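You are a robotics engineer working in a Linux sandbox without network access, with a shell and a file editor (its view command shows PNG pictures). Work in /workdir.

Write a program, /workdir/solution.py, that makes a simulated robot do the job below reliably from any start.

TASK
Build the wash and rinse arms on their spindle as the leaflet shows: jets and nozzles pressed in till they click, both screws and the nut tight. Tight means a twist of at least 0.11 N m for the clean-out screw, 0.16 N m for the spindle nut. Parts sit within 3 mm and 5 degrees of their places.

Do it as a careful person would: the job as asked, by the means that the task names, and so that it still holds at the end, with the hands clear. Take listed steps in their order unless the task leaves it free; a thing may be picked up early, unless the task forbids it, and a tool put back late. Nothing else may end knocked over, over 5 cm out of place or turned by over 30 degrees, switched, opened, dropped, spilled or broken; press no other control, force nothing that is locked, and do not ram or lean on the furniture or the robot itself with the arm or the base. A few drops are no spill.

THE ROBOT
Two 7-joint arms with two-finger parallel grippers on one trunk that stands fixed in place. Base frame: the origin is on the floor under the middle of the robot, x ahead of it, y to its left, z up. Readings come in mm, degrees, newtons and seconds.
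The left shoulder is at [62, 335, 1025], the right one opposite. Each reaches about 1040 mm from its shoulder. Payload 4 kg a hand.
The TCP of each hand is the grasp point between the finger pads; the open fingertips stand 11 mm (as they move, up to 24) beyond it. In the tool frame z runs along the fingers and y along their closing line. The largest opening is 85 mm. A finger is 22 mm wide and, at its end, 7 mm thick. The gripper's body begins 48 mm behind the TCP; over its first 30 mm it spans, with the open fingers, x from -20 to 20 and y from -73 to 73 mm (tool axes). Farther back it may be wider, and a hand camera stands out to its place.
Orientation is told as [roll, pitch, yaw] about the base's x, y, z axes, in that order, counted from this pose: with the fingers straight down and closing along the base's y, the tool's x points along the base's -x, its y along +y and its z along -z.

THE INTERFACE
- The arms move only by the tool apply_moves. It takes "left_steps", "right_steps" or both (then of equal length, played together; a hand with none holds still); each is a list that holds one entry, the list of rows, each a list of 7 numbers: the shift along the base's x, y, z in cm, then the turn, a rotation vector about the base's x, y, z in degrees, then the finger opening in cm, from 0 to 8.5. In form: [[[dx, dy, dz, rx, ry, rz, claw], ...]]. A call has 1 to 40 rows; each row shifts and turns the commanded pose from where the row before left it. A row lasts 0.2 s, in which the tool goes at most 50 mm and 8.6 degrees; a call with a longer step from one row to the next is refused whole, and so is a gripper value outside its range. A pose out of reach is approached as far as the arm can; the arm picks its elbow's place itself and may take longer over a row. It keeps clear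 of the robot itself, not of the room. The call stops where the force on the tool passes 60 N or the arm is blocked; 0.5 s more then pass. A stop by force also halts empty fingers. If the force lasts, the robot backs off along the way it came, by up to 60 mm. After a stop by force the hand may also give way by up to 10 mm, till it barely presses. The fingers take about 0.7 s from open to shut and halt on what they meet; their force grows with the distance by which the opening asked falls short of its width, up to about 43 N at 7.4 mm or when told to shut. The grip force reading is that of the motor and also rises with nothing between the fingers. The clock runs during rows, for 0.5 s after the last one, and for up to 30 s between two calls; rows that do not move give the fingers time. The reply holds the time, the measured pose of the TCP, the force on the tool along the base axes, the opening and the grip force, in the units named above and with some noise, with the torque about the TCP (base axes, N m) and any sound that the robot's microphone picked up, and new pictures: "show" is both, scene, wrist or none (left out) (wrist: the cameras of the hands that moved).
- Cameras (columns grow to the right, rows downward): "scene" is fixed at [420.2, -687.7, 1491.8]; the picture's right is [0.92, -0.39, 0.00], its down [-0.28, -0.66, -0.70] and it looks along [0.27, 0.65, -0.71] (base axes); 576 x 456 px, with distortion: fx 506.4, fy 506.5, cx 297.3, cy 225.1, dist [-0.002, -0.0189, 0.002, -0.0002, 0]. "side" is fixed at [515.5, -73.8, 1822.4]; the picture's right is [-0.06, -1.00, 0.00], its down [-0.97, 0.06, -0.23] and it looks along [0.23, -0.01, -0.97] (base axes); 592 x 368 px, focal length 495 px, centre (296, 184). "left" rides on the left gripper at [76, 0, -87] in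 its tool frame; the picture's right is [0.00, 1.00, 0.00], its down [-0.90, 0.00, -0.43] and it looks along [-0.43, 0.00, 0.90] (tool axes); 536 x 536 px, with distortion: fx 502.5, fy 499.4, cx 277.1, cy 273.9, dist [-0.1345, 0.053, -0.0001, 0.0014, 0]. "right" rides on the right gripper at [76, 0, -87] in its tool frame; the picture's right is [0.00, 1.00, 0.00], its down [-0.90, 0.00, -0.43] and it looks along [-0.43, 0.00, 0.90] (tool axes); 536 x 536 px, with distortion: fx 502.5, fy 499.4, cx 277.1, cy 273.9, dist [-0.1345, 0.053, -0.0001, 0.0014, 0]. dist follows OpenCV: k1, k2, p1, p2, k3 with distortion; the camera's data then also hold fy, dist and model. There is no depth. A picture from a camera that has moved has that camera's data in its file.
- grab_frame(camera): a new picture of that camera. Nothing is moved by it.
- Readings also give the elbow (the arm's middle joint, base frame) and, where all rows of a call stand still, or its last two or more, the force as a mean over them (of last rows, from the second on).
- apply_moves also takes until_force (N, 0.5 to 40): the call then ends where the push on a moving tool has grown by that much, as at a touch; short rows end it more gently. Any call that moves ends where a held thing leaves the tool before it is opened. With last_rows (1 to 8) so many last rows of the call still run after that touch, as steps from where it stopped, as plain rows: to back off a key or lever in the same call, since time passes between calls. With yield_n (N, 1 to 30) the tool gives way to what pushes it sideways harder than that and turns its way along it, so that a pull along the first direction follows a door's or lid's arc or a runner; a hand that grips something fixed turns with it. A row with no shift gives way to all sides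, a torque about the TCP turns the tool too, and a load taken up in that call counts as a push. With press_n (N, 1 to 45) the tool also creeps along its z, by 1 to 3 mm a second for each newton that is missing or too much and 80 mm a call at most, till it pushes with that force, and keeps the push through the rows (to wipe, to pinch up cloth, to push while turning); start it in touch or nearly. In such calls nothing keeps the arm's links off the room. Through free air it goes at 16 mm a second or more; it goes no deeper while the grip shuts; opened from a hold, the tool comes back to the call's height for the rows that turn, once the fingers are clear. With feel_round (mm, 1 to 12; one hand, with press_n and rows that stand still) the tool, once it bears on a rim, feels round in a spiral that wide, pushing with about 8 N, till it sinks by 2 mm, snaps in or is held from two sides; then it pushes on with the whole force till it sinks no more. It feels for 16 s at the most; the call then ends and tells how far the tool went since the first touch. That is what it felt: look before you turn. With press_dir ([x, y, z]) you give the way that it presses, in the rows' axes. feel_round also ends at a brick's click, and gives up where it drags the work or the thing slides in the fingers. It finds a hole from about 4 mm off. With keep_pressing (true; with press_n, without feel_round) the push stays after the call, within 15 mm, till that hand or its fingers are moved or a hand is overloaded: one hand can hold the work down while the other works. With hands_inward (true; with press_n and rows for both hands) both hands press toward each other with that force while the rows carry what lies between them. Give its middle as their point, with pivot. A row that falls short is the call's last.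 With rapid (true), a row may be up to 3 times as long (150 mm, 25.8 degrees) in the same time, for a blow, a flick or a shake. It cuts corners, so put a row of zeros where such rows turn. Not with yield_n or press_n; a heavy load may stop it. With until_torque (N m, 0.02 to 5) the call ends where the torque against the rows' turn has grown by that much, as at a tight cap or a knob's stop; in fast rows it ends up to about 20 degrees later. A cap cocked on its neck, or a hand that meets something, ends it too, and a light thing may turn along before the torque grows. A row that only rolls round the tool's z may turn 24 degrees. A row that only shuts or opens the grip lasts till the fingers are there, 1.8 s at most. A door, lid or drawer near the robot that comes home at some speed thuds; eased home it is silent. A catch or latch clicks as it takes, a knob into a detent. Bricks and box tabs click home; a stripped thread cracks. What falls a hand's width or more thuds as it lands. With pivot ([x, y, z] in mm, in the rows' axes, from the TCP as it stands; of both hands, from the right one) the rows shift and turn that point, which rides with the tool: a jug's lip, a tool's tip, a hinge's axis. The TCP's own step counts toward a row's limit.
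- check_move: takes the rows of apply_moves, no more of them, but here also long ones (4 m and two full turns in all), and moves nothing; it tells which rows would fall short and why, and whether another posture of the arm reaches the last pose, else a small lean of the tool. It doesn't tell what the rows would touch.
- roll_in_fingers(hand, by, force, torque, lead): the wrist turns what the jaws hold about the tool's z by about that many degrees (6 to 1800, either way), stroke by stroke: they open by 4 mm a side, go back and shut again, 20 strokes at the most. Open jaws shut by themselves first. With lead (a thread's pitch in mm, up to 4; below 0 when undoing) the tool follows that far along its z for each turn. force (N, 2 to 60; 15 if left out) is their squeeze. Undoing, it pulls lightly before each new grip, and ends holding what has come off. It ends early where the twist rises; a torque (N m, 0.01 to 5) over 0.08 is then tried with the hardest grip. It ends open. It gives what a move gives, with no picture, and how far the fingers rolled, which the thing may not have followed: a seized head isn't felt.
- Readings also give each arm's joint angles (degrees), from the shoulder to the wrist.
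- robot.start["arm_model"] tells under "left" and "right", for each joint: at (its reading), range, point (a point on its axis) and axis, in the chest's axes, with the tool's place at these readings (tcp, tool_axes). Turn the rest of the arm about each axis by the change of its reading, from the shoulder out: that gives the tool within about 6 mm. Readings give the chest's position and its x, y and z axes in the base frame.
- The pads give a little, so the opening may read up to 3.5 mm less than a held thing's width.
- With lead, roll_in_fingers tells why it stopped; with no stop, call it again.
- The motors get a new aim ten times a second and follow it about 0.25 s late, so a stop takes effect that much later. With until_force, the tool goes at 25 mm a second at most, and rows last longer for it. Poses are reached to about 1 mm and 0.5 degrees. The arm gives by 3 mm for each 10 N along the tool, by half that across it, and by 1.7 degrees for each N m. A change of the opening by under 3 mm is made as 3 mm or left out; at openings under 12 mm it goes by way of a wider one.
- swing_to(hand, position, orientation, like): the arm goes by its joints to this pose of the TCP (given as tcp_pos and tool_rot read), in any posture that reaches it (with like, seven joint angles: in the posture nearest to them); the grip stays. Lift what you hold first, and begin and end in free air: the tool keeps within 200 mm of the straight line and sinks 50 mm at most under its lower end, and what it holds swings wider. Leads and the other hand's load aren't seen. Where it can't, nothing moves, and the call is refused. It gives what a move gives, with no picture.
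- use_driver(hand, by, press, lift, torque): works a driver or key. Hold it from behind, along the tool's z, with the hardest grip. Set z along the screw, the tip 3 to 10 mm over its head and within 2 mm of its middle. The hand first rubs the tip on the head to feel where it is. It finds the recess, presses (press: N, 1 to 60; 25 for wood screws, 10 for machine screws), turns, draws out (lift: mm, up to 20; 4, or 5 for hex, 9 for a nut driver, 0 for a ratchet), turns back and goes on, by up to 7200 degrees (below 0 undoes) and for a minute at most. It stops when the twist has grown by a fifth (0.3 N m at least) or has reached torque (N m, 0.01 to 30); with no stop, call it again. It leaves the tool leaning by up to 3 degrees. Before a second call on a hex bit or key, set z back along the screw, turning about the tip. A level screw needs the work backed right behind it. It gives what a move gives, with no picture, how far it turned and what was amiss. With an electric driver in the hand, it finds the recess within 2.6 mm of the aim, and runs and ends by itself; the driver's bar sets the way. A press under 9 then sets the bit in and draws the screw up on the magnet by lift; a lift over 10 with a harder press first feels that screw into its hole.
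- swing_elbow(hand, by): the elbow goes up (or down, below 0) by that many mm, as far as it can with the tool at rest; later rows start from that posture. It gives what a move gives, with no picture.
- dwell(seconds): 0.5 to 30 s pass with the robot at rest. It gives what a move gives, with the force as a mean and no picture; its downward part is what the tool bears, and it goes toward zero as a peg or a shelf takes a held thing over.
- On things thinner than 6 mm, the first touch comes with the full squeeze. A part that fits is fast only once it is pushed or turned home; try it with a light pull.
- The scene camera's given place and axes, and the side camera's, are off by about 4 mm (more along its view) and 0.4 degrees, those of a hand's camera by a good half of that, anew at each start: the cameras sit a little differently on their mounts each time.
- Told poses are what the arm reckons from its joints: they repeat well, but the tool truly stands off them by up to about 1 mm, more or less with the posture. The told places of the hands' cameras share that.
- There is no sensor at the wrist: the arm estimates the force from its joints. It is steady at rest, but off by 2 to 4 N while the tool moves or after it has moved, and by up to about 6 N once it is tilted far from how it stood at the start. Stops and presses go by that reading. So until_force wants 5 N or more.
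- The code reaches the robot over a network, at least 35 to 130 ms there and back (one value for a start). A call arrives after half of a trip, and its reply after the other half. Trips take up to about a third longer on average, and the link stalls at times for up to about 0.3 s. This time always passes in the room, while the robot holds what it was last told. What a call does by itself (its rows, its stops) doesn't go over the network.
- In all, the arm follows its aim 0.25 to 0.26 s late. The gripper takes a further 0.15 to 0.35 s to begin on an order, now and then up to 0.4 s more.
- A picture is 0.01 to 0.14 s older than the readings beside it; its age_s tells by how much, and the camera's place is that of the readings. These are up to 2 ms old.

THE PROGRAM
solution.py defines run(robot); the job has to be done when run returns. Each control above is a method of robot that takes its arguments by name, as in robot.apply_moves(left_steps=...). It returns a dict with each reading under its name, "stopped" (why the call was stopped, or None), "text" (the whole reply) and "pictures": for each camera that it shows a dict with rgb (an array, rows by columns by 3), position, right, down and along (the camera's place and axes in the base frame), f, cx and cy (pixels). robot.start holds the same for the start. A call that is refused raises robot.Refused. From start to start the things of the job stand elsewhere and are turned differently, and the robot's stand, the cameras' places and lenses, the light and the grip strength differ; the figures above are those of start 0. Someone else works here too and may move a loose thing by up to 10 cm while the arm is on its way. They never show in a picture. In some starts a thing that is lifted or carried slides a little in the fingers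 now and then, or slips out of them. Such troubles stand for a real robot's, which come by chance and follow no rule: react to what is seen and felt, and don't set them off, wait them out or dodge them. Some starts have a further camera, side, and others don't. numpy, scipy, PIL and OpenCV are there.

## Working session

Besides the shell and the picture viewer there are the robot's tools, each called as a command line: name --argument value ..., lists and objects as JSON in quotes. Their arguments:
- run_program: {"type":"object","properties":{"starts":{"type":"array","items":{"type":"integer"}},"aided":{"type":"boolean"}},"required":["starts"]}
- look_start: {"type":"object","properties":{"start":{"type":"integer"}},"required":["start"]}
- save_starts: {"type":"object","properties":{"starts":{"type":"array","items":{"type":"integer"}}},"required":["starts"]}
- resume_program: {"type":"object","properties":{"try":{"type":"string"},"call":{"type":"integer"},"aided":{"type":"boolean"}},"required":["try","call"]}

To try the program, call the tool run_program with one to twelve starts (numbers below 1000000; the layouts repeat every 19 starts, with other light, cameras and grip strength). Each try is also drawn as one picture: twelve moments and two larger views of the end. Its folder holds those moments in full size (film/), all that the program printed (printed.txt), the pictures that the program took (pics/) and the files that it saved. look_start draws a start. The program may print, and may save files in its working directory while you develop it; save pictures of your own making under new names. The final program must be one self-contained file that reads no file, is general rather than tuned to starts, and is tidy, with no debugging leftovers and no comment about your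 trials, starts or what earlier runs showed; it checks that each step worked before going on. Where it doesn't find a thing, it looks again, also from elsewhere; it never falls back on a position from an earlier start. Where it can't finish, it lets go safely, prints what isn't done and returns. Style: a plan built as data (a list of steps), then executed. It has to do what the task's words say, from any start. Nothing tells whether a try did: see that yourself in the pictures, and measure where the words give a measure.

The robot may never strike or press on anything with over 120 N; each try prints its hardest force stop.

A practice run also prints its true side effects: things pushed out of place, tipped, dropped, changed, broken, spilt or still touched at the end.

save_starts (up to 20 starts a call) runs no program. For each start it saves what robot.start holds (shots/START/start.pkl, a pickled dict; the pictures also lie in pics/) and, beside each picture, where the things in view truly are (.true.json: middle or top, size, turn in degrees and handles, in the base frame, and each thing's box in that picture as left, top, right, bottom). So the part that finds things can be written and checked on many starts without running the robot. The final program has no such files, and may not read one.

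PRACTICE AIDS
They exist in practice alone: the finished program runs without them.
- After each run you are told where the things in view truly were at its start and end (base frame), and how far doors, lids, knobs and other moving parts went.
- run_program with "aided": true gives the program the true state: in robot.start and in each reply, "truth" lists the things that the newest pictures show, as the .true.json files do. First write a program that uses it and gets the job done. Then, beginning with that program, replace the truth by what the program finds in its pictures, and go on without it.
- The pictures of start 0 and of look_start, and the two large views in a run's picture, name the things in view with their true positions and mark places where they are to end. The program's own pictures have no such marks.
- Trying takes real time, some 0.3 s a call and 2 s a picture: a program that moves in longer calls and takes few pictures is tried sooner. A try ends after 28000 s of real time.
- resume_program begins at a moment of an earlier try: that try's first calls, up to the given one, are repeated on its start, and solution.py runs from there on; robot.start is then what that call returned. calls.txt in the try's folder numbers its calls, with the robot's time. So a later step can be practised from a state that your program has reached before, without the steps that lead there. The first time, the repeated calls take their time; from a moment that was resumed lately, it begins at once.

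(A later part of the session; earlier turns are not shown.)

```bash
cd /workdir && sed -n 400,780p src/job.py
```

```text
                break
        return rot

    def push_round(self, arm, by):
        """Push an arm round with the right hand's fingertips, by this angle or as far as one push takes it."""
        hand, way, radius, before = self.right, np.sign(by), 100.0, self.angles[arm]
        toward = bearing(hand.shoulder - self.spindle)
        start = toward + way * ((way * (before - toward) + 85) % 180 - 85)
        by = way * min(abs(by) + self.shortfall, 115 - way * (start - toward))
        z = arm.bar - 13

        def lead(angle):
            across = np.radians(angle - toward)
            return np.degrees(np.arcsin((12 * abs(np.sin(across)) + 7.5 * abs(np.cos(across)) + arm.breadth / 2) / radius))

        first, last = start - way * (lead(start) + 7), start + by - way * lead(start + by)
        slow = way * max(way * last - 8, way * first)
        angles = [*np.arange(first, slow, way * 4), *np.arange(slow, last, way * 1.2), last]
        places = [at_height(self.spindle, z) + heading(angle) * radius + heading(toward) * 8 for angle in angles]
        rot = self.least_tilt(hand, places, toward + 180)
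        path = [place - toe(rot, 0) for place in places]
        self.park(self.left)
        hand.travel(path[0] + UP * (NUT.seated + 8 - z), rot, opening=0)
        if hand.move((path[0], rot, 5), until_force=9):
            hand.move(*[(pos, rot, 45) for pos in path[1:]], until_force=14)
            self.angles[arm] += by
        back = -way * heading(bearing(hand.pos + toe(rot, 0) - self.spindle) + 90) * 5
        hand.go((hand.aim + back, None, 5), (at_height(hand.aim + back, 945), None, 20))
        self.survey()
        self.shortfall = self.shortfall + 2 if abs(self.angles[arm] - before) < 1 else 0.0

    def turn(self, arm, angle, tolerance, period=360):
        """Turn an arm till its first half points that way (with a period of 180, either half)."""
        for _ in range(7):
            if abs(wrap(angle - self.angles[arm], period)) <= tolerance:
                return
            self.push_round(arm, wrap(angle - self.angles[arm], period))
        raise Trouble(f'the {arm.name} does not turn as it should')

    def present(self, arm, half):
        self.turn(arm, self.working_angle(arm) - 180 * half, 10)

    # ---- screws, jets and nozzles

    def over_hole(self, part, half, radius):
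        """Bring the held part right over its hole. Gives the hole's place."""
        hand, arm = self.right, part.arm
        azimuth = bearing(self.spindle - hand.shoulder)
        if arm is RINSE_ARM:
            azimuth = bearing(self.spindle + heading(self.working_angle(arm)) * radius - hand.shoulder)
        rot = lean(azimuth, part.tilt)
        nadir = (rot @ (CAMERA - hand.hold)) * [1, 1, 0]
        for _ in range(3):
            outward = heading(self.angles[arm] + 180 * half)
            hole = at_height(self.spindle, arm.bar) + outward * radius
            pos = hand.carrying(hole + UP * (30 + part.height) - nadir, rot)
            hand.travel(pos, rot, height=pos[2] if hand.aim[1] < self.spindle[1] - 130 else CRUISE)
            self.robot.tag = 'hole'  #D
            view = hand.look()
            self.check_hold(hand, view)
            hub, angle, score = view.fit(arm.marks, at_height(self.spindle, arm.seated), self.angles[arm], reach=2.5, swing=12, step=0.8)
            guess = at_height(hub, arm.bar) + heading(angle + 180 * half) * radius
            hole, _, hole_score = view.fit(part.hole, guess, reach=2, step=0.3)
            log('hole', hub.round(1), round(angle, 1), round(score, 2), hole.round(2), (hole - guess).round(1), round(hole_score, 2))  #D
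            self.robot.show(arm.name)  #D
            if score < 0.2 or hole_score < 0.2:
                raise Moved(f'the hole for the {part.name} is not to be seen')
            self.angles[arm] = angle
            if gap(hole, view.eye) < 10:
                hand.go((hand.carrying(hole + UP * (22 + part.height), rot), rot, 20))
                hand.settle(hand.carrying(hole + UP * (3 + part.height), rot), rot, 0.3)
                log('miss', (hand.held_top() - hole).round(2))  #D
                return hole
        raise Trouble(f'the {part.name} does not come over its hole')

    def enter(self, part, half, radius):
        """Set a part from the mat into its hole, as deep as it goes freely."""
        hand, arm = self.right, part.arm
        if not hand.part:
            self.present(arm, half)
        if arm is WASH_ARM:
            self.park(self.left)
        elif not self.steadied:
            self.steady(arm, 1 - half)
        self.take(hand, part)
        hole = self.over_hole(part, half, radius)
        hand.clicked = False
        expected = arm.bar + part.height - part.free - arm.dip * radius
        hand.move((hand.aim + UP * (expected - 3 - hand.held_top()[2]), None, 2))
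        short = hand.held_top()[2] - expected
        log('entered', round(short, 1), (hand.held_top() - hole).round(1), hand.force)  #D
        self.robot.tag = 'entered'; self.robot.grab_frame(camera=hand.side); self.robot.show(part.name, arm.name, near=hole)  #D
        if short > part.doubt:      # it may be standing on the rim, with the arm tipped under it
            self.feel_in(hand, max(2, part.diameter / 9), force=9)
            log('felt', round(hand.held_top()[2] - expected, 1), (hand.held_top() - hole).round(1), hand.force)  #D
        if hand.held_top()[2] - expected > part.leeway:
            self.reject(part, 'does not enter its hole')
        self.spot = at_height(hole, part.seated) + heading(self.angles[arm] + 180 * half)

    def reject(self, part, why):
        """Take a screw, jet or nozzle back to the mat, to be gripped anew."""
        self.spot = None
        self.right.go((self.right.aim + UP * 40, None, 8))
        self.put_back(self.right)
        raise Lost(self.right, part, why)

    def press(self, hand, most):
        """Press down in steps, keeping over the spot, till it clicks or the force is reached. Then ease off."""
        start, total, spot = hand.aim, np.zeros(3), self.spot
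        down = -UP - hand.rot[:, 2] * [0.5, 0.5, 0]     # a leaning hand creeps forward under load
        while not (hand.clicked or hand.stopped) and hand.force[2] < min(most, 26) and total[2] > -40 and hand.held_top()[2] > spot[2] - 14:
            mend = np.clip(hand.force * 0.3 - (hand.held_top() - spot) * 1.5, -2, 2) * [1, 1, 0]
            hand.play([np.concatenate([down * 4 + mend, np.zeros(3)])])
            total = total + down * 4 + mend
        hand.aim = hand.pos if hand.stopped else start + total
        if not hand.clicked and 22 < hand.force[2] < most - 8:
            hand.play([np.zeros(6)] * 25, press_n=most, press_dir=unit(total).tolist())
            hand.aim, hand.aim_rot = hand.pos, hand.rot
        log('pressed', hand.clicked, hand.force, (hand.held_top() - spot).round(1))  #D
        hand.move((at_height(start, hand.pos[2] + 1), None, 8))

    def push_home(self, part, radius, ahead):
        """See where a jet or nozzle stands in its hole, and press it with the shut fingertips, this far ahead of its middle."""
        hand = self.right
        azimuth = bearing(hand.rot[:, 0])
        rot = self.least_tilt(hand, [self.spot], azimuth)
        hand.go((at_height(self.spot - rot @ CAMERA, self.spot[2] + 52), rot, 25))
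        self.robot.tag = 'stands'  #D
        top, _, score = hand.look().fit(part.rims, self.spot + UP * 2, reach=4, step=0.4)
        log('stands', (top - self.spot).round(1), round(score, 2), top.round(1)); self.robot.show(part.name, near=top)  #D
        if score >= part.clear:
            self.spot = at_height(top, part.seated)
        spot, dip = self.spot, part.arm.dip * radius
        hand.hold = np.array([-8.5 - ahead, 0, finger_end(0)])
        hand.go((hand.carrying(spot + UP * 26, rot), rot, 20), (hand.carrying(spot + UP * 14, rot), rot, 6), opening=0)
        hand.move((hand.carrying(spot - UP * (1 + dip)), None, 2))
        self.press(hand, 45)
        gone = hand.held_top()[2] < spot[2] - 6 - dip and score < part.clear
        hand.go((hand.aim + UP * 30, None, 10))
        if gone and not hand.clicked:
            self.spot = None
            raise Lost(hand, part, 'has left its hole')

    def withdraw(self, part):
        """Draw a jet or a nozzle out of its hole again."""
        hand = self.right
        origin, azimuth, top = hand.origin, bearing(hand.rot[:, 0]), self.spot + UP * 3
        rot, self.spot = lean(azimuth, part.tilt), None
        hand.go(opening=part.diameter + 10)
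        self.grasp(hand, part, top, top - UP * part.grip - heading(azimuth) * 1.5 - toe(rot, part.diameter), rot, part.grip + 12)
        hand.origin = origin
        self.check_hold(hand)

    def plug(self, part, half, radius):
        """Set a jet or a nozzle into its hole and press it till it clicks: in the grip, then with the shut fingertips."""
        hand = self.right
        if self.spot is None:
            self.enter(part, half, radius)
        spot = self.spot  #D
        if hand.part:
            self.press(hand, 26)
            self.robot.tag = 'pressed'; self.robot.grab_frame(camera=hand.side); self.robot.show(part.name, part.arm.name, near=spot)  #D
            if not hand.clicked:
                self.check_hold(hand)
                if gap(hand.held_top(), self.spot) > 3.5:
                    self.reject(part, 'has tipped in the fingers')
            self.let_go(hand, 30, wider=16)
        for ahead in (0, -2.5, 2):
            if not hand.clicked:
                self.push_home(part, radius, ahead)
        self.robot.tag = 'done'; self.robot.grab_frame(camera=hand.side); self.robot.show(part.name, part.arm.name, near=spot)  #D
        log('CLICKED', hand.clicked)  #D
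        if not hand.clicked:
            self.withdraw(part)
            self.reject(part, 'does not click')
        self.spot = None

    def steady(self, arm, half):
        """Hold a half of the arm with the left hand, so that it stays put."""
        hand = self.left
        self.park(self.right)
        for z in (arm.bar + 45, arm.bar + 20):
            angle = self.angles[arm] + 180 * half
            rot = lean(angle + 180, 35)
            grasp = at_height(self.spindle, arm.bar - 12) + heading(angle) * 85 - toe(rot, arm.breadth)
            hand.travel(grasp + UP * (z - arm.bar + 12), rot, opening=arm.breadth + 24)
            self.robot.tag = 'bar'  #D
            hub, angle, score = hand.look().fit(arm.marks, at_height(self.spindle, arm.seated), self.angles[arm], reach=2.5, swing=8, step=0.8)
            log('bar', hub.round(1), round(angle, 1), round(score, 2))  #D
            if score < 0.25:
                raise Moved(f'the {arm.name} is not where it was')
            self.angles[arm] = angle
        rot = lean(angle + 180 * half + 180, 35)
        grasp = at_height(hub, arm.bar - 12) + heading(angle + 180 * half) * 85 - toe(rot, arm.breadth)
        hand.move((grasp, rot, 5), until_force=8)
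        self.steadied = True
        hand.go(opening=0)
        if abs(hand.width - arm.breadth) > 3:
            self.park(hand)
            raise Trouble(f'the {arm.name} is not in the fingers')

    def stand_back(self):
        self.park(self.right)
        self.park(self.left)

    def screw_in(self, half):
        """Stand a screw in its hole, take it from straight above and turn it tight."""
        hand = self.right
        if self.spot is None:
            self.enter(SCREW, half, 126)
        hand.part = None
        hand.go(opening=SCREW.diameter + 12)
        rot = lean(bearing(self.spindle - hand.shoulder), 0)
        hand.go((self.spot - UP * 10 - toe(rot, SCREW.diameter), rot, 5))
        self.robot.tag = 'stood'; self.robot.grab_frame(camera=hand.side); self.robot.show(SCREW.name, WASH_ARM.name, near=self.spot)  #D
        for _ in range(3):
            hand.call('roll_in_fingers', by=1440, force=15, torque=0.25, lead=SCREW.pitch)
            if hand.stopped:
                break
        tight, gone = 'twist' in (hand.stopped or ''), hand.width < SCREW.diameter / 2 or 'hold nothing' in hand.reply['text']
        log('SCREW', hand.stopped)  #D
        hand.opening = hand.width
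        hand.go((hand.aim + UP * 70, None, 20))
        self.unwind(hand)
        self.robot.show(SCREW.name, near=self.spot)  #D
        if gone:
            self.spot = None
            raise Lost(hand, SCREW, 'has left its hole')
        if not tight:
            raise Trouble('the clean-out screw does not get tight')
        self.spot = None

    def unwind(self, hand):
        """Roll the tool about its own axis till the last joint is near its middle."""
        by = hand.reply[hand.side + '_joint angles'][6] * (-1 if hand.side == 'left' else 1)
        count = int(abs(by) // 22 + 1)
        hand.play([np.concatenate([np.zeros(3), hand.rot[:, 2] * by / count])] * count)
        hand.aim, hand.aim_rot = hand.pos, hand.rot

    # ---- the nut

    def set_nut(self):
        """Set the nut on the spindle's stud, down to where its thread begins."""
        hand = self.left
        self.take(hand, NUT)
        self.over_spindle(hand, aside=32)
        short = self.lower(hand, NUT.seated, 2, limit=6)
        log('nut entered', round(short, 1))  #D
        if short > NUT.thread + 3.5:
            self.feel_in(hand, 3)
            log('nut felt', hand.held_top().round(1))  #D
        if abs(hand.held_top()[2] - NUT.seated - NUT.thread) > 3.5:
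            hand.go((hand.aim + UP * 40, None, 10))
            raise Trouble('the spindle nut does not go onto its stud')
        hand.part = None

    def tighten_nut(self):
        """Turn the nut down, stroke by stroke, till two strokes near its seat have ended on a rising twist."""
        hand = self.left
        top, middle = hand.held_top(), bearing(self.spindle - hand.shoulder)

        def pose(angle, sunk=0.0):
            rot = lean(angle, NUT.tilt)
            return hand.carrying(top - UP * sunk, rot), rot

        def stroke(to, pitch):
            start = bearing(hand.aim_rot[:, 0])
            angles = np.linspace(start, to, int(abs(to - start) / 8) + 2)[1:]
            return [(*pose(angle, (start - angle) / 360 * pitch), 45) for angle in angles]

        half = max([10] + [a for a in range(15, 65, 5) if hand.span(*pose(middle + a)) < LONGEST_SPAN - 5])
        stops, home = 0, top[2] - NUT.thread
        while stops < 2 and top[2] > NUT.seated - 5:
            start = bearing(hand.rot[:, 0])
            hand.move(*stroke(middle - half, NUT.pitch), until_torque=0.6 if top[2] > home - 0.3 else 0.4)
            top = top - UP * max(start - bearing(hand.rot[:, 0]), 10) / 360 * NUT.pitch
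            if hand.stopped and top[2] < NUT.seated + 4:
                stops += 1
            log('stroke', round(start - bearing(hand.rot[:, 0]), 1), top.round(1), stops)  #D
            if stops < 2:
                hand.go(opening=NUT.diameter + 8)
                hand.go(*stroke(middle + half, 0))
                hand.go(opening=0)
        self.let_go(hand, 50)
        self.park(hand)
        if stops < 2:
            raise Failure('the spindle nut does not get tight')

    def swing_clear(self):
        self.turn(RINSE_ARM, self.working_angle(WASH_ARM), 25, 180)

    def line_up(self):
        """Turn both arms along the stand's plate, as the leaflet shows them: the lower one first, with the upper across it."""
        self.survey()
        for _ in range(7):
            by = wrap(self.plate - self.angles[WASH_ARM], 180)
            middle = self.angles[WASH_ARM] + by / 2 - np.sign(by) * 18
            self.turn(RINSE_ARM, middle + 90, max(8, 50 - abs(by) / 2), 180)
            by = wrap(self.plate - self.angles[WASH_ARM], 180)
            if abs(by) <= 2.5:
                return self.turn(RINSE_ARM, self.plate, 2.5, 180)
            self.push_round(WASH_ARM, by)
        raise Trouble('the arms do not line up')


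def stacking(part):
    return [(f'slide the {part.name} down the spindle', Job.stack, part),
            (f'see the {part.name} on its seat', Job.see_stacked, part)]


def screwing(half):
    return [('turn a clean-out screw tight into the wash arm', Job.screw_in, half),
            ('see where the wash arm points', Job.survey)]


def plugging(part, half, radii):
    return [(f'press a {part.name} into the {part.arm.name} till it clicks', Job.plug, part, half, radius) for radius in radii]


PLAN = [
    ('get ready', Job.wake),
    ('find the stand', Job.find_stand),
    *stacking(THRUST_WASHER), *stacking(BUSH), *stacking(WASH_ARM),
    *screwing(0), *screwing(1),
    *plugging(JET, 1, (72, 100)), *plugging(JET, 0, (44, 72, 100)),
    *plugging(JET, 1, (44,)),       # last, to rock the arm level again after the pushes on its other half
    *stacking(SPACER), *stacking(RINSE_ARM),
    *plugging(NOZZLE, 0, (58, 112)), ('let go of the rinse arm', Job.stand_back),
    *plugging(NOZZLE, 1, (58, 112)), ('let go of the rinse arm', Job.stand_back),
    ('swing the rinse arm clear of the mat', Job.swing_clear),
    *stacking(TOP_WASHER),
    ('set the spindle nut on', Job.set_nut),
    ('turn the spindle nut tight', Job.tighten_nut),
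    ('line up the arms', Job.line_up),
    ('take the hands clear', Job.stand_back),
]


def carry_out(job, action, arguments):
    """Do one step; after a trouble, find again what has moved or got away, and try again."""
    moved = False
    for attempt in range(ATTEMPTS):
        try:
            if moved:
                job.find_stand()
                moved = False
            for hand in (job.right, job.left):
                if hand.astray:
                    job.recover(hand, hand.astray)
            return action(job, *arguments)
        except Trouble as trouble:
            log('TROUBLE', trouble)  #D
            moved |= isinstance(trouble, Moved)
            if attempt == ATTEMPTS - 1:
                raise


def run(robot):
    robot = Spy(robot)  #D
    job = Job(robot)
    for number, (name, action, *arguments) in enumerate(PLAN):
        if robot.skip(job, number, name): continue  #D
        try:
            carry_out(job, action, arguments)
        except (Trouble, Failure, robot.Refused) as trouble:
            print(f'Stopped at {number}, because {trouble}.'); PLAN[number:] = []  #D
            print(f'Stopped, because {trouble}. Not done:', *(step[0] for step in PLAN[number:]), sep='\n- ')
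            for hand in (job.right, job.left):
                with contextlib.suppress(Trouble, robot.Refused):
                    job.put_back(hand)
                    job.park(hand)
            return
    print('The arms are built.')
```

```bash
cd /workdir && cat arm2.py arm1.py nut7.py src/e12.py src/dbg.py build.py vt.py; cat loccmp.py; ps aux | grep loctest | head
```

```text
from arm1 import *
import time
WASH_ARM.box=np.array([280,30,20.]); RINSE_ARM.box=np.array([250,18,14.])
for a in (WASH_ARM,RINSE_ARM): a.bore=(0,27.4 if a is WASH_ARM else 16.6); a.two_sided=True
def bar_sketch(arm, frame, toward):
    half, top = arm.box / 2, UP * arm.middle
    centre = top - UP * (arm.seated - arm.bar + half[2])
    lines = np.vstack([line(centre + corner, centre + corner - 2 * half * way, way, count) for way, count in zip(np.eye(3), (32, 4, 3))
                       for corner in grid([-1, 1], [-1, 1], [-1, 1]) * half if corner @ way > 0])
    marks = turned(lines, frame)
    marks[:, 3:] = unit(np.cross(marks[:, 3:], toward))
    up = frame[:, 2] * np.sign(frame[:, 2] @ toward + 1e-6)
    marks = np.vstack([marks, arm.sketch(-up, toward)])
    if frame[:, 2] @ toward > 0.3:
        marks = np.vstack([marks, turned(arm.holes + [*top, 0, 0, 0], frame)])
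    rays = marks[:, None, :3] + np.outer([0.5, 1.5, 3, 5, 8, 12, 17], toward)
    hidden = arm.contains(up, rays) | ((np.abs(rays @ frame - centre) < half - 0.05).all(axis=-1) & (np.linalg.norm((rays @ frame)[..., :2], axis=-1) > arm.diameter / 2))
    return marks[~hidden.any(axis=1)]
WASH_ARM.holes=np.vstack([circle(d,-5,e*r,8) for e in (-1,1) for r,d in [(44, 11), (72, 11), (100, 11), (126, 16)]])
RINSE_ARM.holes=np.vstack([circle(d,-3,e*r,8) for e in (-1,1) for r,d in [(58, 8), (112, 8)]])
def frame_of(angles): return Rotation.from_euler('xyz', angles, degrees=True).as_matrix()
def locate_arm(views, arm, place, angle, verbose=False):
    def best(angles, places, width):
        total, seen = 0, []
        for view in views:
            marks = bar_sketch(arm, frame_of(angles), unit(view.eye - place))
            seen.append(view.edges(marks[view.in_sight(places.mean(axis=0) + marks[:, :3])], places, width))
        edges = np.hstack(seen)
        scores = (edges - 0.2).sum(axis=1)
        return scores.max(), places[scores.argmax()], angles, np.quantile(edges[scores.argmax()], 0.25)
    def refine(pose, step):
        for turn in np.diag([3.0, 1.2, 0.5]) * step:
            places = pose[1] + grid(*[step * np.arange(-2, 3)] * 3)
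            pose = max((best(pose[2] + turn * k, places, 0.8 * step) for k in (-2, -1, 0, 1, 2)), key=lambda item: item[0])
        return pose
    shifts = grid(*[np.arange(-12, 13, 2.0)] * 2, np.arange(-12, 17, 4.0))
    poses = [max((best(np.array([roll, pitch, angle]), place + shifts, 1.6) for pitch in (-8, -4, 0, 4, 8)), key=lambda item: item[0]) for roll in range(0, 360, 30)]
    for count, step in ((12, 1.2), (6, 0.8), (4, 0.5), (2, 0.3)):
        poses = sorted((refine(pose, step) for pose in sorted(poses, key=lambda item: -item[0])[:count]), key=lambda item: -item[0])
    if verbose: print('   ',[(round(float(p[0]),1),p[2].round().tolist()) for p in poses])
    return poses[0]
vs=[FV('052_start406',k) for k in (98,101,105)]
A[406]=WASH_ARM,vs[0],vs,dict(centre=[735,247,770],yaw=-98,tilt=90)
def show(v,arm,m,angles):
    im=v.rgb.astype(np.uint8).copy(); im=cv2.resize(im,None,fx=2,fy=2)
    u,r=v.project(m+bar_sketch(arm,frame_of(angles),unit(v.eye-m))[:,:3])
    for a,b in zip(u,r): cv2.circle(im,(int(2*a+.5),int(2*b+.5)),2,(0,255,0),-1)
    cu,cr=v.project(m); return cv2.getRectSubPix(im,(800,400),(2*float(cu),2*float(cr)))
if __name__=='__main__':
  ims=[]; R={}
  for n,(arm,h,ex,t) in A.items():
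    t0=time.time(); s,m,ang,q=locate_arm(ex,arm,np.array([*t['centre'][:2],765.])+[4,-5,0],t['yaw']+1.,True); R[n]=m,ang
    print(n,'err',(m-t['centre']).round(1),ang.round(1),'true',t['yaw'],t['tilt'],'score',round(s,1),'q',round(q,2),round(time.time()-t0,1),flush=True)
    ims.append(show(ex[1],arm,m,ang))
  sheet(ims,3,533); pickle.dump(R,open('v/arms.pkl','wb'))
from fin import *
A={}
for n in range(220,232):
    run=RUN(f'runs/058_start{n}')
    for tag,arm in (('wa',WASH_ARM),('ri',RINSE_ARM)):
        qs=G(f'{run}/p*_hunt{tag}.pkl')
        if qs:
            ex=G(f'{run}/p*_ex{tag}.pkl'); t=[t for q in ex+qs for t in tr(q,arm.name)]
            A[n]=arm,V(qs[0]),[V(q) for q in ex],t[0] if t else None
if __name__=='__main__':
    for n,(arm,h,ex,t) in A.items(): print(n,arm.name,len(ex),t and {k:t[k] for k in ('centre','yaw','tilt','foot_top_z','size') if k in t})
    sheet([h.rgb.astype(np.uint8) for arm,h,ex,t in A.values()],4,400)
from fin import *
cases={225:(576,288),229:(622,88),230:(612,174),231:(697,50),226:(555,170)}
H=[]
for n,xy in cases.items():
    run=RUN(f'runs/058_start{n}')
    for q in G(f'{run}/p*_huntsp.pkl'): H.append((n,V(q),np.array([*xy,760.])))
for k in (720,723,726): H.append((409,FV('052_start409',k),np.array([606,128,755.])))
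def blobs(self,part):
    offsets, z = np.arange(-260, 261, 1.5), TABLE + 6 + part.diameter / 2
    places = (self.on_level([self.lens[:2, 2]], z)[0] + grid(offsets, offsets)).reshape(len(offsets), -1, 3)
    shown = self.sample(self.foreground(), places) * self.tinted('pale', places)
    size = part.diameter / 1.5
    shown = cv2.morphologyEx(shown, cv2.MORPH_CLOSE, cv2.getStructuringElement(cv2.MORPH_ELLIPSE, (7, 7)))
    strength = cv2.GaussianBlur(shown, (0, 0), 0.3 * size) - cv2.GaussianBlur(shown, (0, 0), size)
    peaks = (strength == cv2.dilate(strength, np.ones((int(1.5 * size),) * 2))) & (strength > 0.06) & self.in_sight(places)
    return [(p,s,self.fit(circle(part.diameter), p, reach=part.diameter / 5, step=1.0)[2]) for p,s in zip(places[peaks],strength[peaks]) if 525<p[0]<940]
if __name__=='__main__':
  ims=[]
  for n,v,p in H:
    im=v.rgb.astype(np.uint8).copy(); bs=blobs(v,NUT)
    print(n,'true',[(round(float(s),2),round(f,2),round(gap(b,p),1)) for b,s,f in bs if gap(b,p)<15],'false',[(round(float(s),2),round(f,2)) for b,s,f in bs if gap(b,p)>=15])
    for b,s,f in bs:
        u,r=v.project(b); cv2.circle(im,(int(u),int(r)),24,(0,255,0) if f>0.2 else (255,0,0),1); cv2.putText(im,f'{s:.2f}/{f:.2f}',(int(u)-30,int(r)-26),0,0.5,(255,255,0),1)
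    ims.append(im)
  sheet(ims,4,400)
def drop(robot, job, part, k):
    hand = job.left
    job.take(hand, part)
    azimuth = bearing(job.spindle - hand.shoulder); rot = lean(azimuth, part.tilt)
    real = hand.play
    def play(rows, **o):
        st = hand.steps(rows[:k + 3])
        for r in st['left_steps'][0][k:]: r[6] = part.diameter / 10 + 0.5
        hand.part = None; hand.opening = part.diameter + 5
        hand.read(robot.apply_moves(**st)); hand.aim, hand.aim_rot = hand.pos, hand.rot
        raise Trouble('dropped')
    hand.play = play
    try: hand.travel(hand.carrying(at_height(job.spindle, SPINDLE_TIP + 12 + part.height), rot), rot)
    except Trouble: pass
    hand.play = real
    hand.rise(); hand.swing(job.rest[hand], lean(0, 35)); hand.go(opening=85)
    robot.tag = 'rest' + part.name[:2]; hand.look()
    log('DROPPED', part.name, k); robot.show(part.name)
    ts = [t for t in robot.truth if t['name'] == part.name]
    place = np.array(ts[0]['centre']) if ts else at_height(hand.origin[0], 760)
    robot.tag = 'hunt' + part.name[:2]
    job.overlook(hand, at_height(hand.origin[0], MAT), 1130, bearing(hand.origin[0] - hand.shoulder))
    robot.show(part.name)
    ts = [t for t in robot.truth if t['name'] == part.name]
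    place = np.array(ts[0]['centre']) if ts else place
    if place[2] < 700: return
    azimuth = bearing(place - hand.shoulder)
    robot.tag = 'ex' + part.name[:2]
    for offset in ([17, 105, 0], [-100, 0, 0], [17, -105, 0]):
        job.overlook(hand, place + spin(azimuth) @ offset, 1060, azimuth)
    hand.rise(); hand.swing(job.rest[hand], lean(0, 35))

def experiment(robot, job):
    rng = np.random.default_rng(int(abs(robot.start['left_tcp_pos'][0] * 10 + robot.start['right_tcp_pos'][1] * 77)))
    job.wake(); job.find_stand(); job.park(job.right)
    robot.save(job, '00')
    for part in (NUT, WASH_ARM if rng.random() < 0.7 else RINSE_ARM):
        try: drop(robot, job, part, int(rng.choice([1, 2, 3, 3, 4, 4, 5, 7])))
        except Trouble as t: log('TROUBLE', t)
    job.left.part = None
    robot.save(job, '01')


# ---- development only
import pickle, time, json
_log = open('log.txt', 'w', buffering=1)
def log(*a): print(*a, file=_log)
class Spy:
    def __init__(s, robot):
        s._r = robot; s.start = robot.start; s.Refused = robot.Refused; s.n = 0; s.tag = ''; s.t0 = time.time(); s.truth = robot.start.get('truth'); s.last = robot.start; s.known = {}
        s.note(s.truth)
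    def note(s, truth):
        for t in truth or []: s.known[t['name']] = t
    def __getattr__(s, name):
        def f(**kw):
            r = getattr(s._r, name)(**kw); s.n += 1
            if r.get('truth') is not None: s.truth = r['truth']; s.note(s.truth)
            if name != 'grab_frame' and name != 'check_move': s.last = r
            sides = [kw['hand']] if 'hand' in kw else [k[:-6] for k in kw if k.endswith('_steps')]
            opt = {k: (np.round(v, 1).tolist() if not isinstance(v, (str, float, int)) else v) for k, v in kw.items() if not k.endswith('_steps') and k not in ('hand', 'show', 'like')}
            rows = [len(kw[k][0]) for k in kw if k.endswith('_steps')]
            skip = ('joint angles', 'elbow', 'chest', 'tcp_pos', 'tool_rot', 'ft_force', 'torque:', 'grip_width', 'gripper_force', 'clock', 'joints allow', 'mean force', 'stopped', 'stops so far')
            if name not in ('grab_frame', 'check_move'):
                for h in sides:
                    log(f" {s.n} {h[0]} {name[:4] if name != 'apply_moves' else rows[0]} {opt or ''} {r[h+'_tcp_pos']} {r[h+'_tool_rot']} F{r[h+'_ft_force']} Tz{r[h+'_torque'][2]} w{r[h+'_grip_width']} t{r['clock']}/{time.time()-s.t0:.0f}",
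                          '|'.join(l[:120] for l in r['text'].split('\n') if not any(k in l[:32] for k in skip)), ('STOP ' + r['stopped'][-70:][:50] if 'as much as was asked' not in r['stopped'] else 'TOUCH') if r['stopped'] else '')
            for cam, p in (r.get('pictures') or {}).items():
                q = dict(p); q['png'] = cv2.imencode('.png', q.pop('rgb')[..., ::-1])[1].tobytes()
                q['state'] = {k: v for k, v in s.last.items() if k not in ('pictures', 'truth', 'arm_model')}; q['truth'] = r.get('truth'); q['cam'] = cam
                pickle.dump(q, open(f'p{s.n:03d}_{cam[0]}_{s.tag}.pkl', 'wb'))
            return r
        return f
    def show(s, *names, near=None):
        for n in names:
            ts = [t for t in s.truth or [] if n in t['name']]
            if near is not None and ts: ts = [min(ts, key=lambda t: gap(t['centre'], near))]
            for t in ts: log('    TRUE', t['name'], t['centre'], t['yaw'], t['tilt'], t['foot_top_z'])
    def restore(s, job):
        job.spindle, job.plate = np.array(STATE['spindle']), STATE['plate']
        job.angles = {a: STATE['angles'][a.name] for a in (WASH_ARM, RINSE_ARM) if a.name in STATE['angles']}
        for h, d in zip((job.left, job.right), STATE['hands']):
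            h.aim, h.aim_rot, h.camera_shift, h.hold = (np.array(d[k]) for k in ('aim', 'aim_rot', 'camera_shift', 'hold'))
            h.opening = d['opening']; h.part = next((p for p in globals().values() if isinstance(p, Part) and p.name == d['part']), None)
        s.n = STATE['n']
        job.steadied, job.spot = STATE.get('steadied', False), None if STATE.get('spot') is None else np.array(STATE['spot'])
        for h, d in zip((job.left, job.right), STATE['hands']):
            h.clicked = d.get('clicked', False); h.origin = tuple(np.array(o) for o in d['origin']) if d.get('origin') else h.origin; h.others = [np.array(o) for o in d.get('others', [])]; h.seats = [o for o in d.get('seats', []) if len(o) == 4]; h.astray = next((p for p in globals().values() if isinstance(p, Part) and p.name == d.get('astray')), None)
    def save(s, job, label, **extra):
        state = dict(n=s.n, steadied=job.steadied, spot=None if job.spot is None else job.spot.tolist(), spindle=None if job.spindle is None else job.spindle.tolist(), plate=job.plate, angles={a.name: float(v) for a, v in job.angles.items()},
                     hands=[dict({k: getattr(h, k).tolist() for k in ('aim', 'aim_rot', 'camera_shift', 'hold')}, opening=float(h.opening), clicked=bool(h.clicked), origin=h.origin and [o.tolist() for o in h.origin], part=h.part and h.part.name, others=[o.tolist() for o in h.others], seats=np.array(h.seats).tolist(), astray=h.astray and h.astray.name) for h in (job.left, job.right)],
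                     **{k: np.array(v).tolist() for k, v in extra.items()})
        json.dump(state, open(f'state{label}.json', 'w'))
    def skip(s, job, number, name):
        fresh = s.start['clock'] < 1
        if (number < FIRST and not fresh) or number > LAST + 1: return True
        if number == FIRST and STATE and not fresh: s.restore(job)
        s.save(job, f'{number:02d}')
        log(f'=== {number} {name} call {s.n} t={s.last["clock"]}')
        return number > LAST
"""python build.py dev [first last [run]] | final"""
import sys,json,re
src=lambda n: open(f'src/{n}.py').read()
body=src('motion')+src('vision')+src('parts')
if sys.argv[1]=='dev':
    first,last=(int(a) for a in sys.argv[2:4]) if len(sys.argv)>2 else (0,99)
    state=json.load(open(f'runs/{sys.argv[4]}/state{first:02d}.json')) if len(sys.argv)>4 else None
    text=body+f'FIRST, LAST, STATE = {first}, {last}, {state!r}\n'+src('dbg')+src('job')
    if state: print('resume at call',state['n'])
elif sys.argv[1]=='exp':
    state=json.load(open(f'runs/{sys.argv[3]}/state{sys.argv[4]}.json')) if len(sys.argv)>3 else None
    text=body+f'FIRST, LAST, STATE = 0, 99, {state!r}\n'+src('dbg')+src('job')+'\n'+src(sys.argv[2])+'''

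def run(robot):
    robot = Spy(robot); job = Job(robot); STATE and robot.restore(job); experiment(robot, job)
'''
    if state: print('resume at call',state['n'])
else:
    text=''.join(l for l in (body+src('job')).splitlines(True) if not l.rstrip().endswith('#D'))
compile(text,'solution.py','exec'); open('solution.py','w').write(text)
from dev import *
import types
src=''.join(open(f'src/{n}.py').read() for n in ('motion','vision','parts'))
exec(src)
SH={}
def hand_of(q):
    s=q['cam']; st=q['state']; h=types.SimpleNamespace()
    h.pos=np.array(st[s+'_tcp_pos'],float); h.rot=Rotation.from_euler('xyz',st[s+'_tool_rot'],degrees=True).as_matrix()@np.diag([-1.,1,-1]); h.width=st[s+'_grip_width']
    h.part=None; h.camera_shift=SH.get((os.path.dirname(q['file']),s),np.zeros(3)); return h
def V(q): return View(q,hand_of(q))
def draw(v,pts,c=None,half=None,zoom=6,col=(0,255,0)):
    u,r=v.project(pts)
    if c is None: cu,cr=(u.min()+u.max())/2,(r.min()+r.max())/2
    else: cu,cr=[float(a) for a in v.project(np.array(c,float))]
    if half is None: half=max(u.max()-u.min(),r.max()-r.min())/2+8
    z=400/(2*half); M=np.array([[z,0,200-z*cu],[0,z,200-z*cr]])
    im=cv2.warpAffine(v.rgb,M,(400,400),flags=cv2.INTER_CUBIC).clip(0,255).astype(np.uint8)
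    for a,b in zip(u,r): cv2.circle(im,(int(round(200+z*(a-cu))),int(round(200+z*(b-cr)))),1,col,-1)
    return im
RUNS=sorted(glob.glob('runs/01[34]_start*'),key=lambda s:int(s.split('start')[1]))
def Q(run,tag): return G(f'{run}/p*_{tag}.pkl')[0]
def calib(q):
    v=View(q,types.SimpleNamespace(**{**hand_of(q).__dict__,'camera_shift':np.zeros(3)}))
    p,a,s=v.fit(turned(pad_marks(85.2),v.rot),v.tcp,reach=8,rise=9,step=1.0,hide=False); return (v.tcp-p)@v.rot
if os.path.exists('v/sh.pkl'): SH.update(pickle.load(open('v/sh.pkl','rb')))
else:
    for run in RUNS:
        for s in ('left','right'): SH[run,s]=np.mean([calib(Q(run,s[0]+t)) for t in ('_survey','_survey2')],0)
    pickle.dump(SH,open('v/sh.pkl','wb'))
import json
def RUN(run):
    st=json.load(open(sorted(glob.glob(f'{run}/state*.json'))[-1]))
    for s,h in zip(('left','right'),st['hands']): SH[run,s]=np.array(h['camera_shift'])
    return run
import pickle,numpy as np,glob
old=pickle.load(open('v/loc_old.pkl','rb')); new={r[0]:r[1:] for f in glob.glob('v/loc_new?.pkl') for r in pickle.load(open(f,'rb'))}
rows=[]
for i,o in enumerate(old):
    if i not in new: continue
    n=new[i]; t=o[6]
    tilt=lambda a: np.degrees(np.arccos(-a[2]))
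    rows.append((t is not None,o[1][-6:],round(float(o[5]),2),round(float(n[5]),2),i,o[0][5:],round(np.linalg.norm(o[3]-n[3]),1),round(np.degrees(np.arccos(np.clip(o[4]@n[4],-1,1)))),t and (t['tilt'],round(tilt(o[4])),round(tilt(n[4])),round(np.linalg.norm((n[3]-t['centre'])[:2]),1))))
for r in sorted(rows):
    if r[0] or r[2]>0.28 or r[3]>0.09: print(*r)
print(len(rows))
agent    15329  0.0  0.0   4320  2640 ?        S    02:17   0:00 grep loctest
```

```bash
cd /workdir && python arm1.py && cat fin.py
```

```text
220 wash arm 3 {'centre': [777.0, 121.0, 764.0], 'yaw': -81.0, 'tilt': 0, 'foot_top_z': [748.0, 781.0], 'size': [280.0, 44.0, 33.0]}
221 wash arm 3 {'centre': [806.0, 71.0, 763.0], 'yaw': -53.0, 'tilt': 174, 'foot_top_z': [733.0, 793.0], 'size': [280.0, 44.0, 33.0]}
222 wash arm 3 {'centre': [763.0, 197.0, 764.0], 'yaw': -77.0, 'tilt': 0, 'foot_top_z': [748.0, 781.0], 'size': [280.0, 44.0, 33.0]}
223 wash arm 3 {'centre': [799.0, 244.0, 773.0], 'yaw': -108.0, 'tilt': 31, 'foot_top_z': [739.0, 807.0], 'size': [280.0, 44.0, 33.0]}
224 rinse arm 3 {'centre': [669.0, 264.0, 764.0], 'yaw': -91.0, 'tilt': 90, 'foot_top_z': [741.0, 787.0], 'size': [250.0, 32.0, 24.0]}
225 wash arm 3 {'centre': [751.0, 156.0, 774.0], 'yaw': -69.0, 'tilt': 8, 'foot_top_z': [743.0, 806.0], 'size': [280.0, 44.0, 33.0]}
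226 wash arm 3 {'centre': [798.0, 232.0, 764.0], 'yaw': -109.0, 'tilt': 0, 'foot_top_z': [748.0, 781.0], 'size': [280.0, 44.0, 33.0]}
227 rinse arm 3 {'centre': [769.0, 258.0, 760.0], 'yaw': -117.0, 'tilt': 0, 'foot_top_z': [748.0, 772.0], 'size': [250.0, 32.0, 24.0]}
229 wash arm 3 {'centre': [769.0, 126.0, 768.0], 'yaw': -78.0, 'tilt': 10, 'foot_top_z': [747.0, 789.0], 'size': [280.0, 44.0, 33.0]}
230 wash arm 3 {'centre': [770.0, 123.0, 768.0], 'yaw': -92.0, 'tilt': 10, 'foot_top_z': [741.0, 794.0], 'size': [280.0, 44.0, 33.0]}
231 wash arm 3 {'centre': [774.0, 128.0, 773.0], 'yaw': -83.0, 'tilt': 8, 'foot_top_z': [743.0, 803.0], 'size': [280.0, 44.0, 33.0]}
from vt import *
CAX=np.array([[0,1,0],[-0.9,0,-0.43],[-0.43,0,0.9]]); 
def FV(run,n,width=85.2):
    f=sorted(glob.glob(f'runs/{run}/pics/{n:03d}_*.png'))[0]; side='left' if 'left' in f else 'right'
    q=json.load(open(f[:-4]+'.json')); q['rgb']=cv2.imread(f)[...,::-1]
    q0=json.load(open(f'runs/{run}/pics/000_{side}.json'))
    A=np.array([q['right'],q['down'],q['along']]); C=np.array([[0,1,0],[-np.cos(0.4443),0,-np.sin(0.4443)],[-np.sin(0.4443),0,np.cos(0.4443)]])
    rot=A.T@C
    h=types.SimpleNamespace(pos=np.array(q['position'])-rot@CAMERA,rot=rot,width=width,part=None,camera_shift=np.zeros(3))
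    key=(run,side)
    if key not in SH:
        SH[key]=np.zeros(3); sh=[]
        for g in sorted(glob.glob(f'runs/{run}/pics/0[01]?_{side}.png'))[1:3]:
            v=FV(run,int(os.path.basename(g)[:3])); p,a,s=v.fit(turned(pad_marks(85.2),v.rot),v.tcp,reach=8,rise=9,step=1.0,hide=False); sh.append((v.tcp-p)@v.rot)
        SH[key]=np.mean(sh,0)
    h.camera_shift=SH[key]
    return View(q,h)
```

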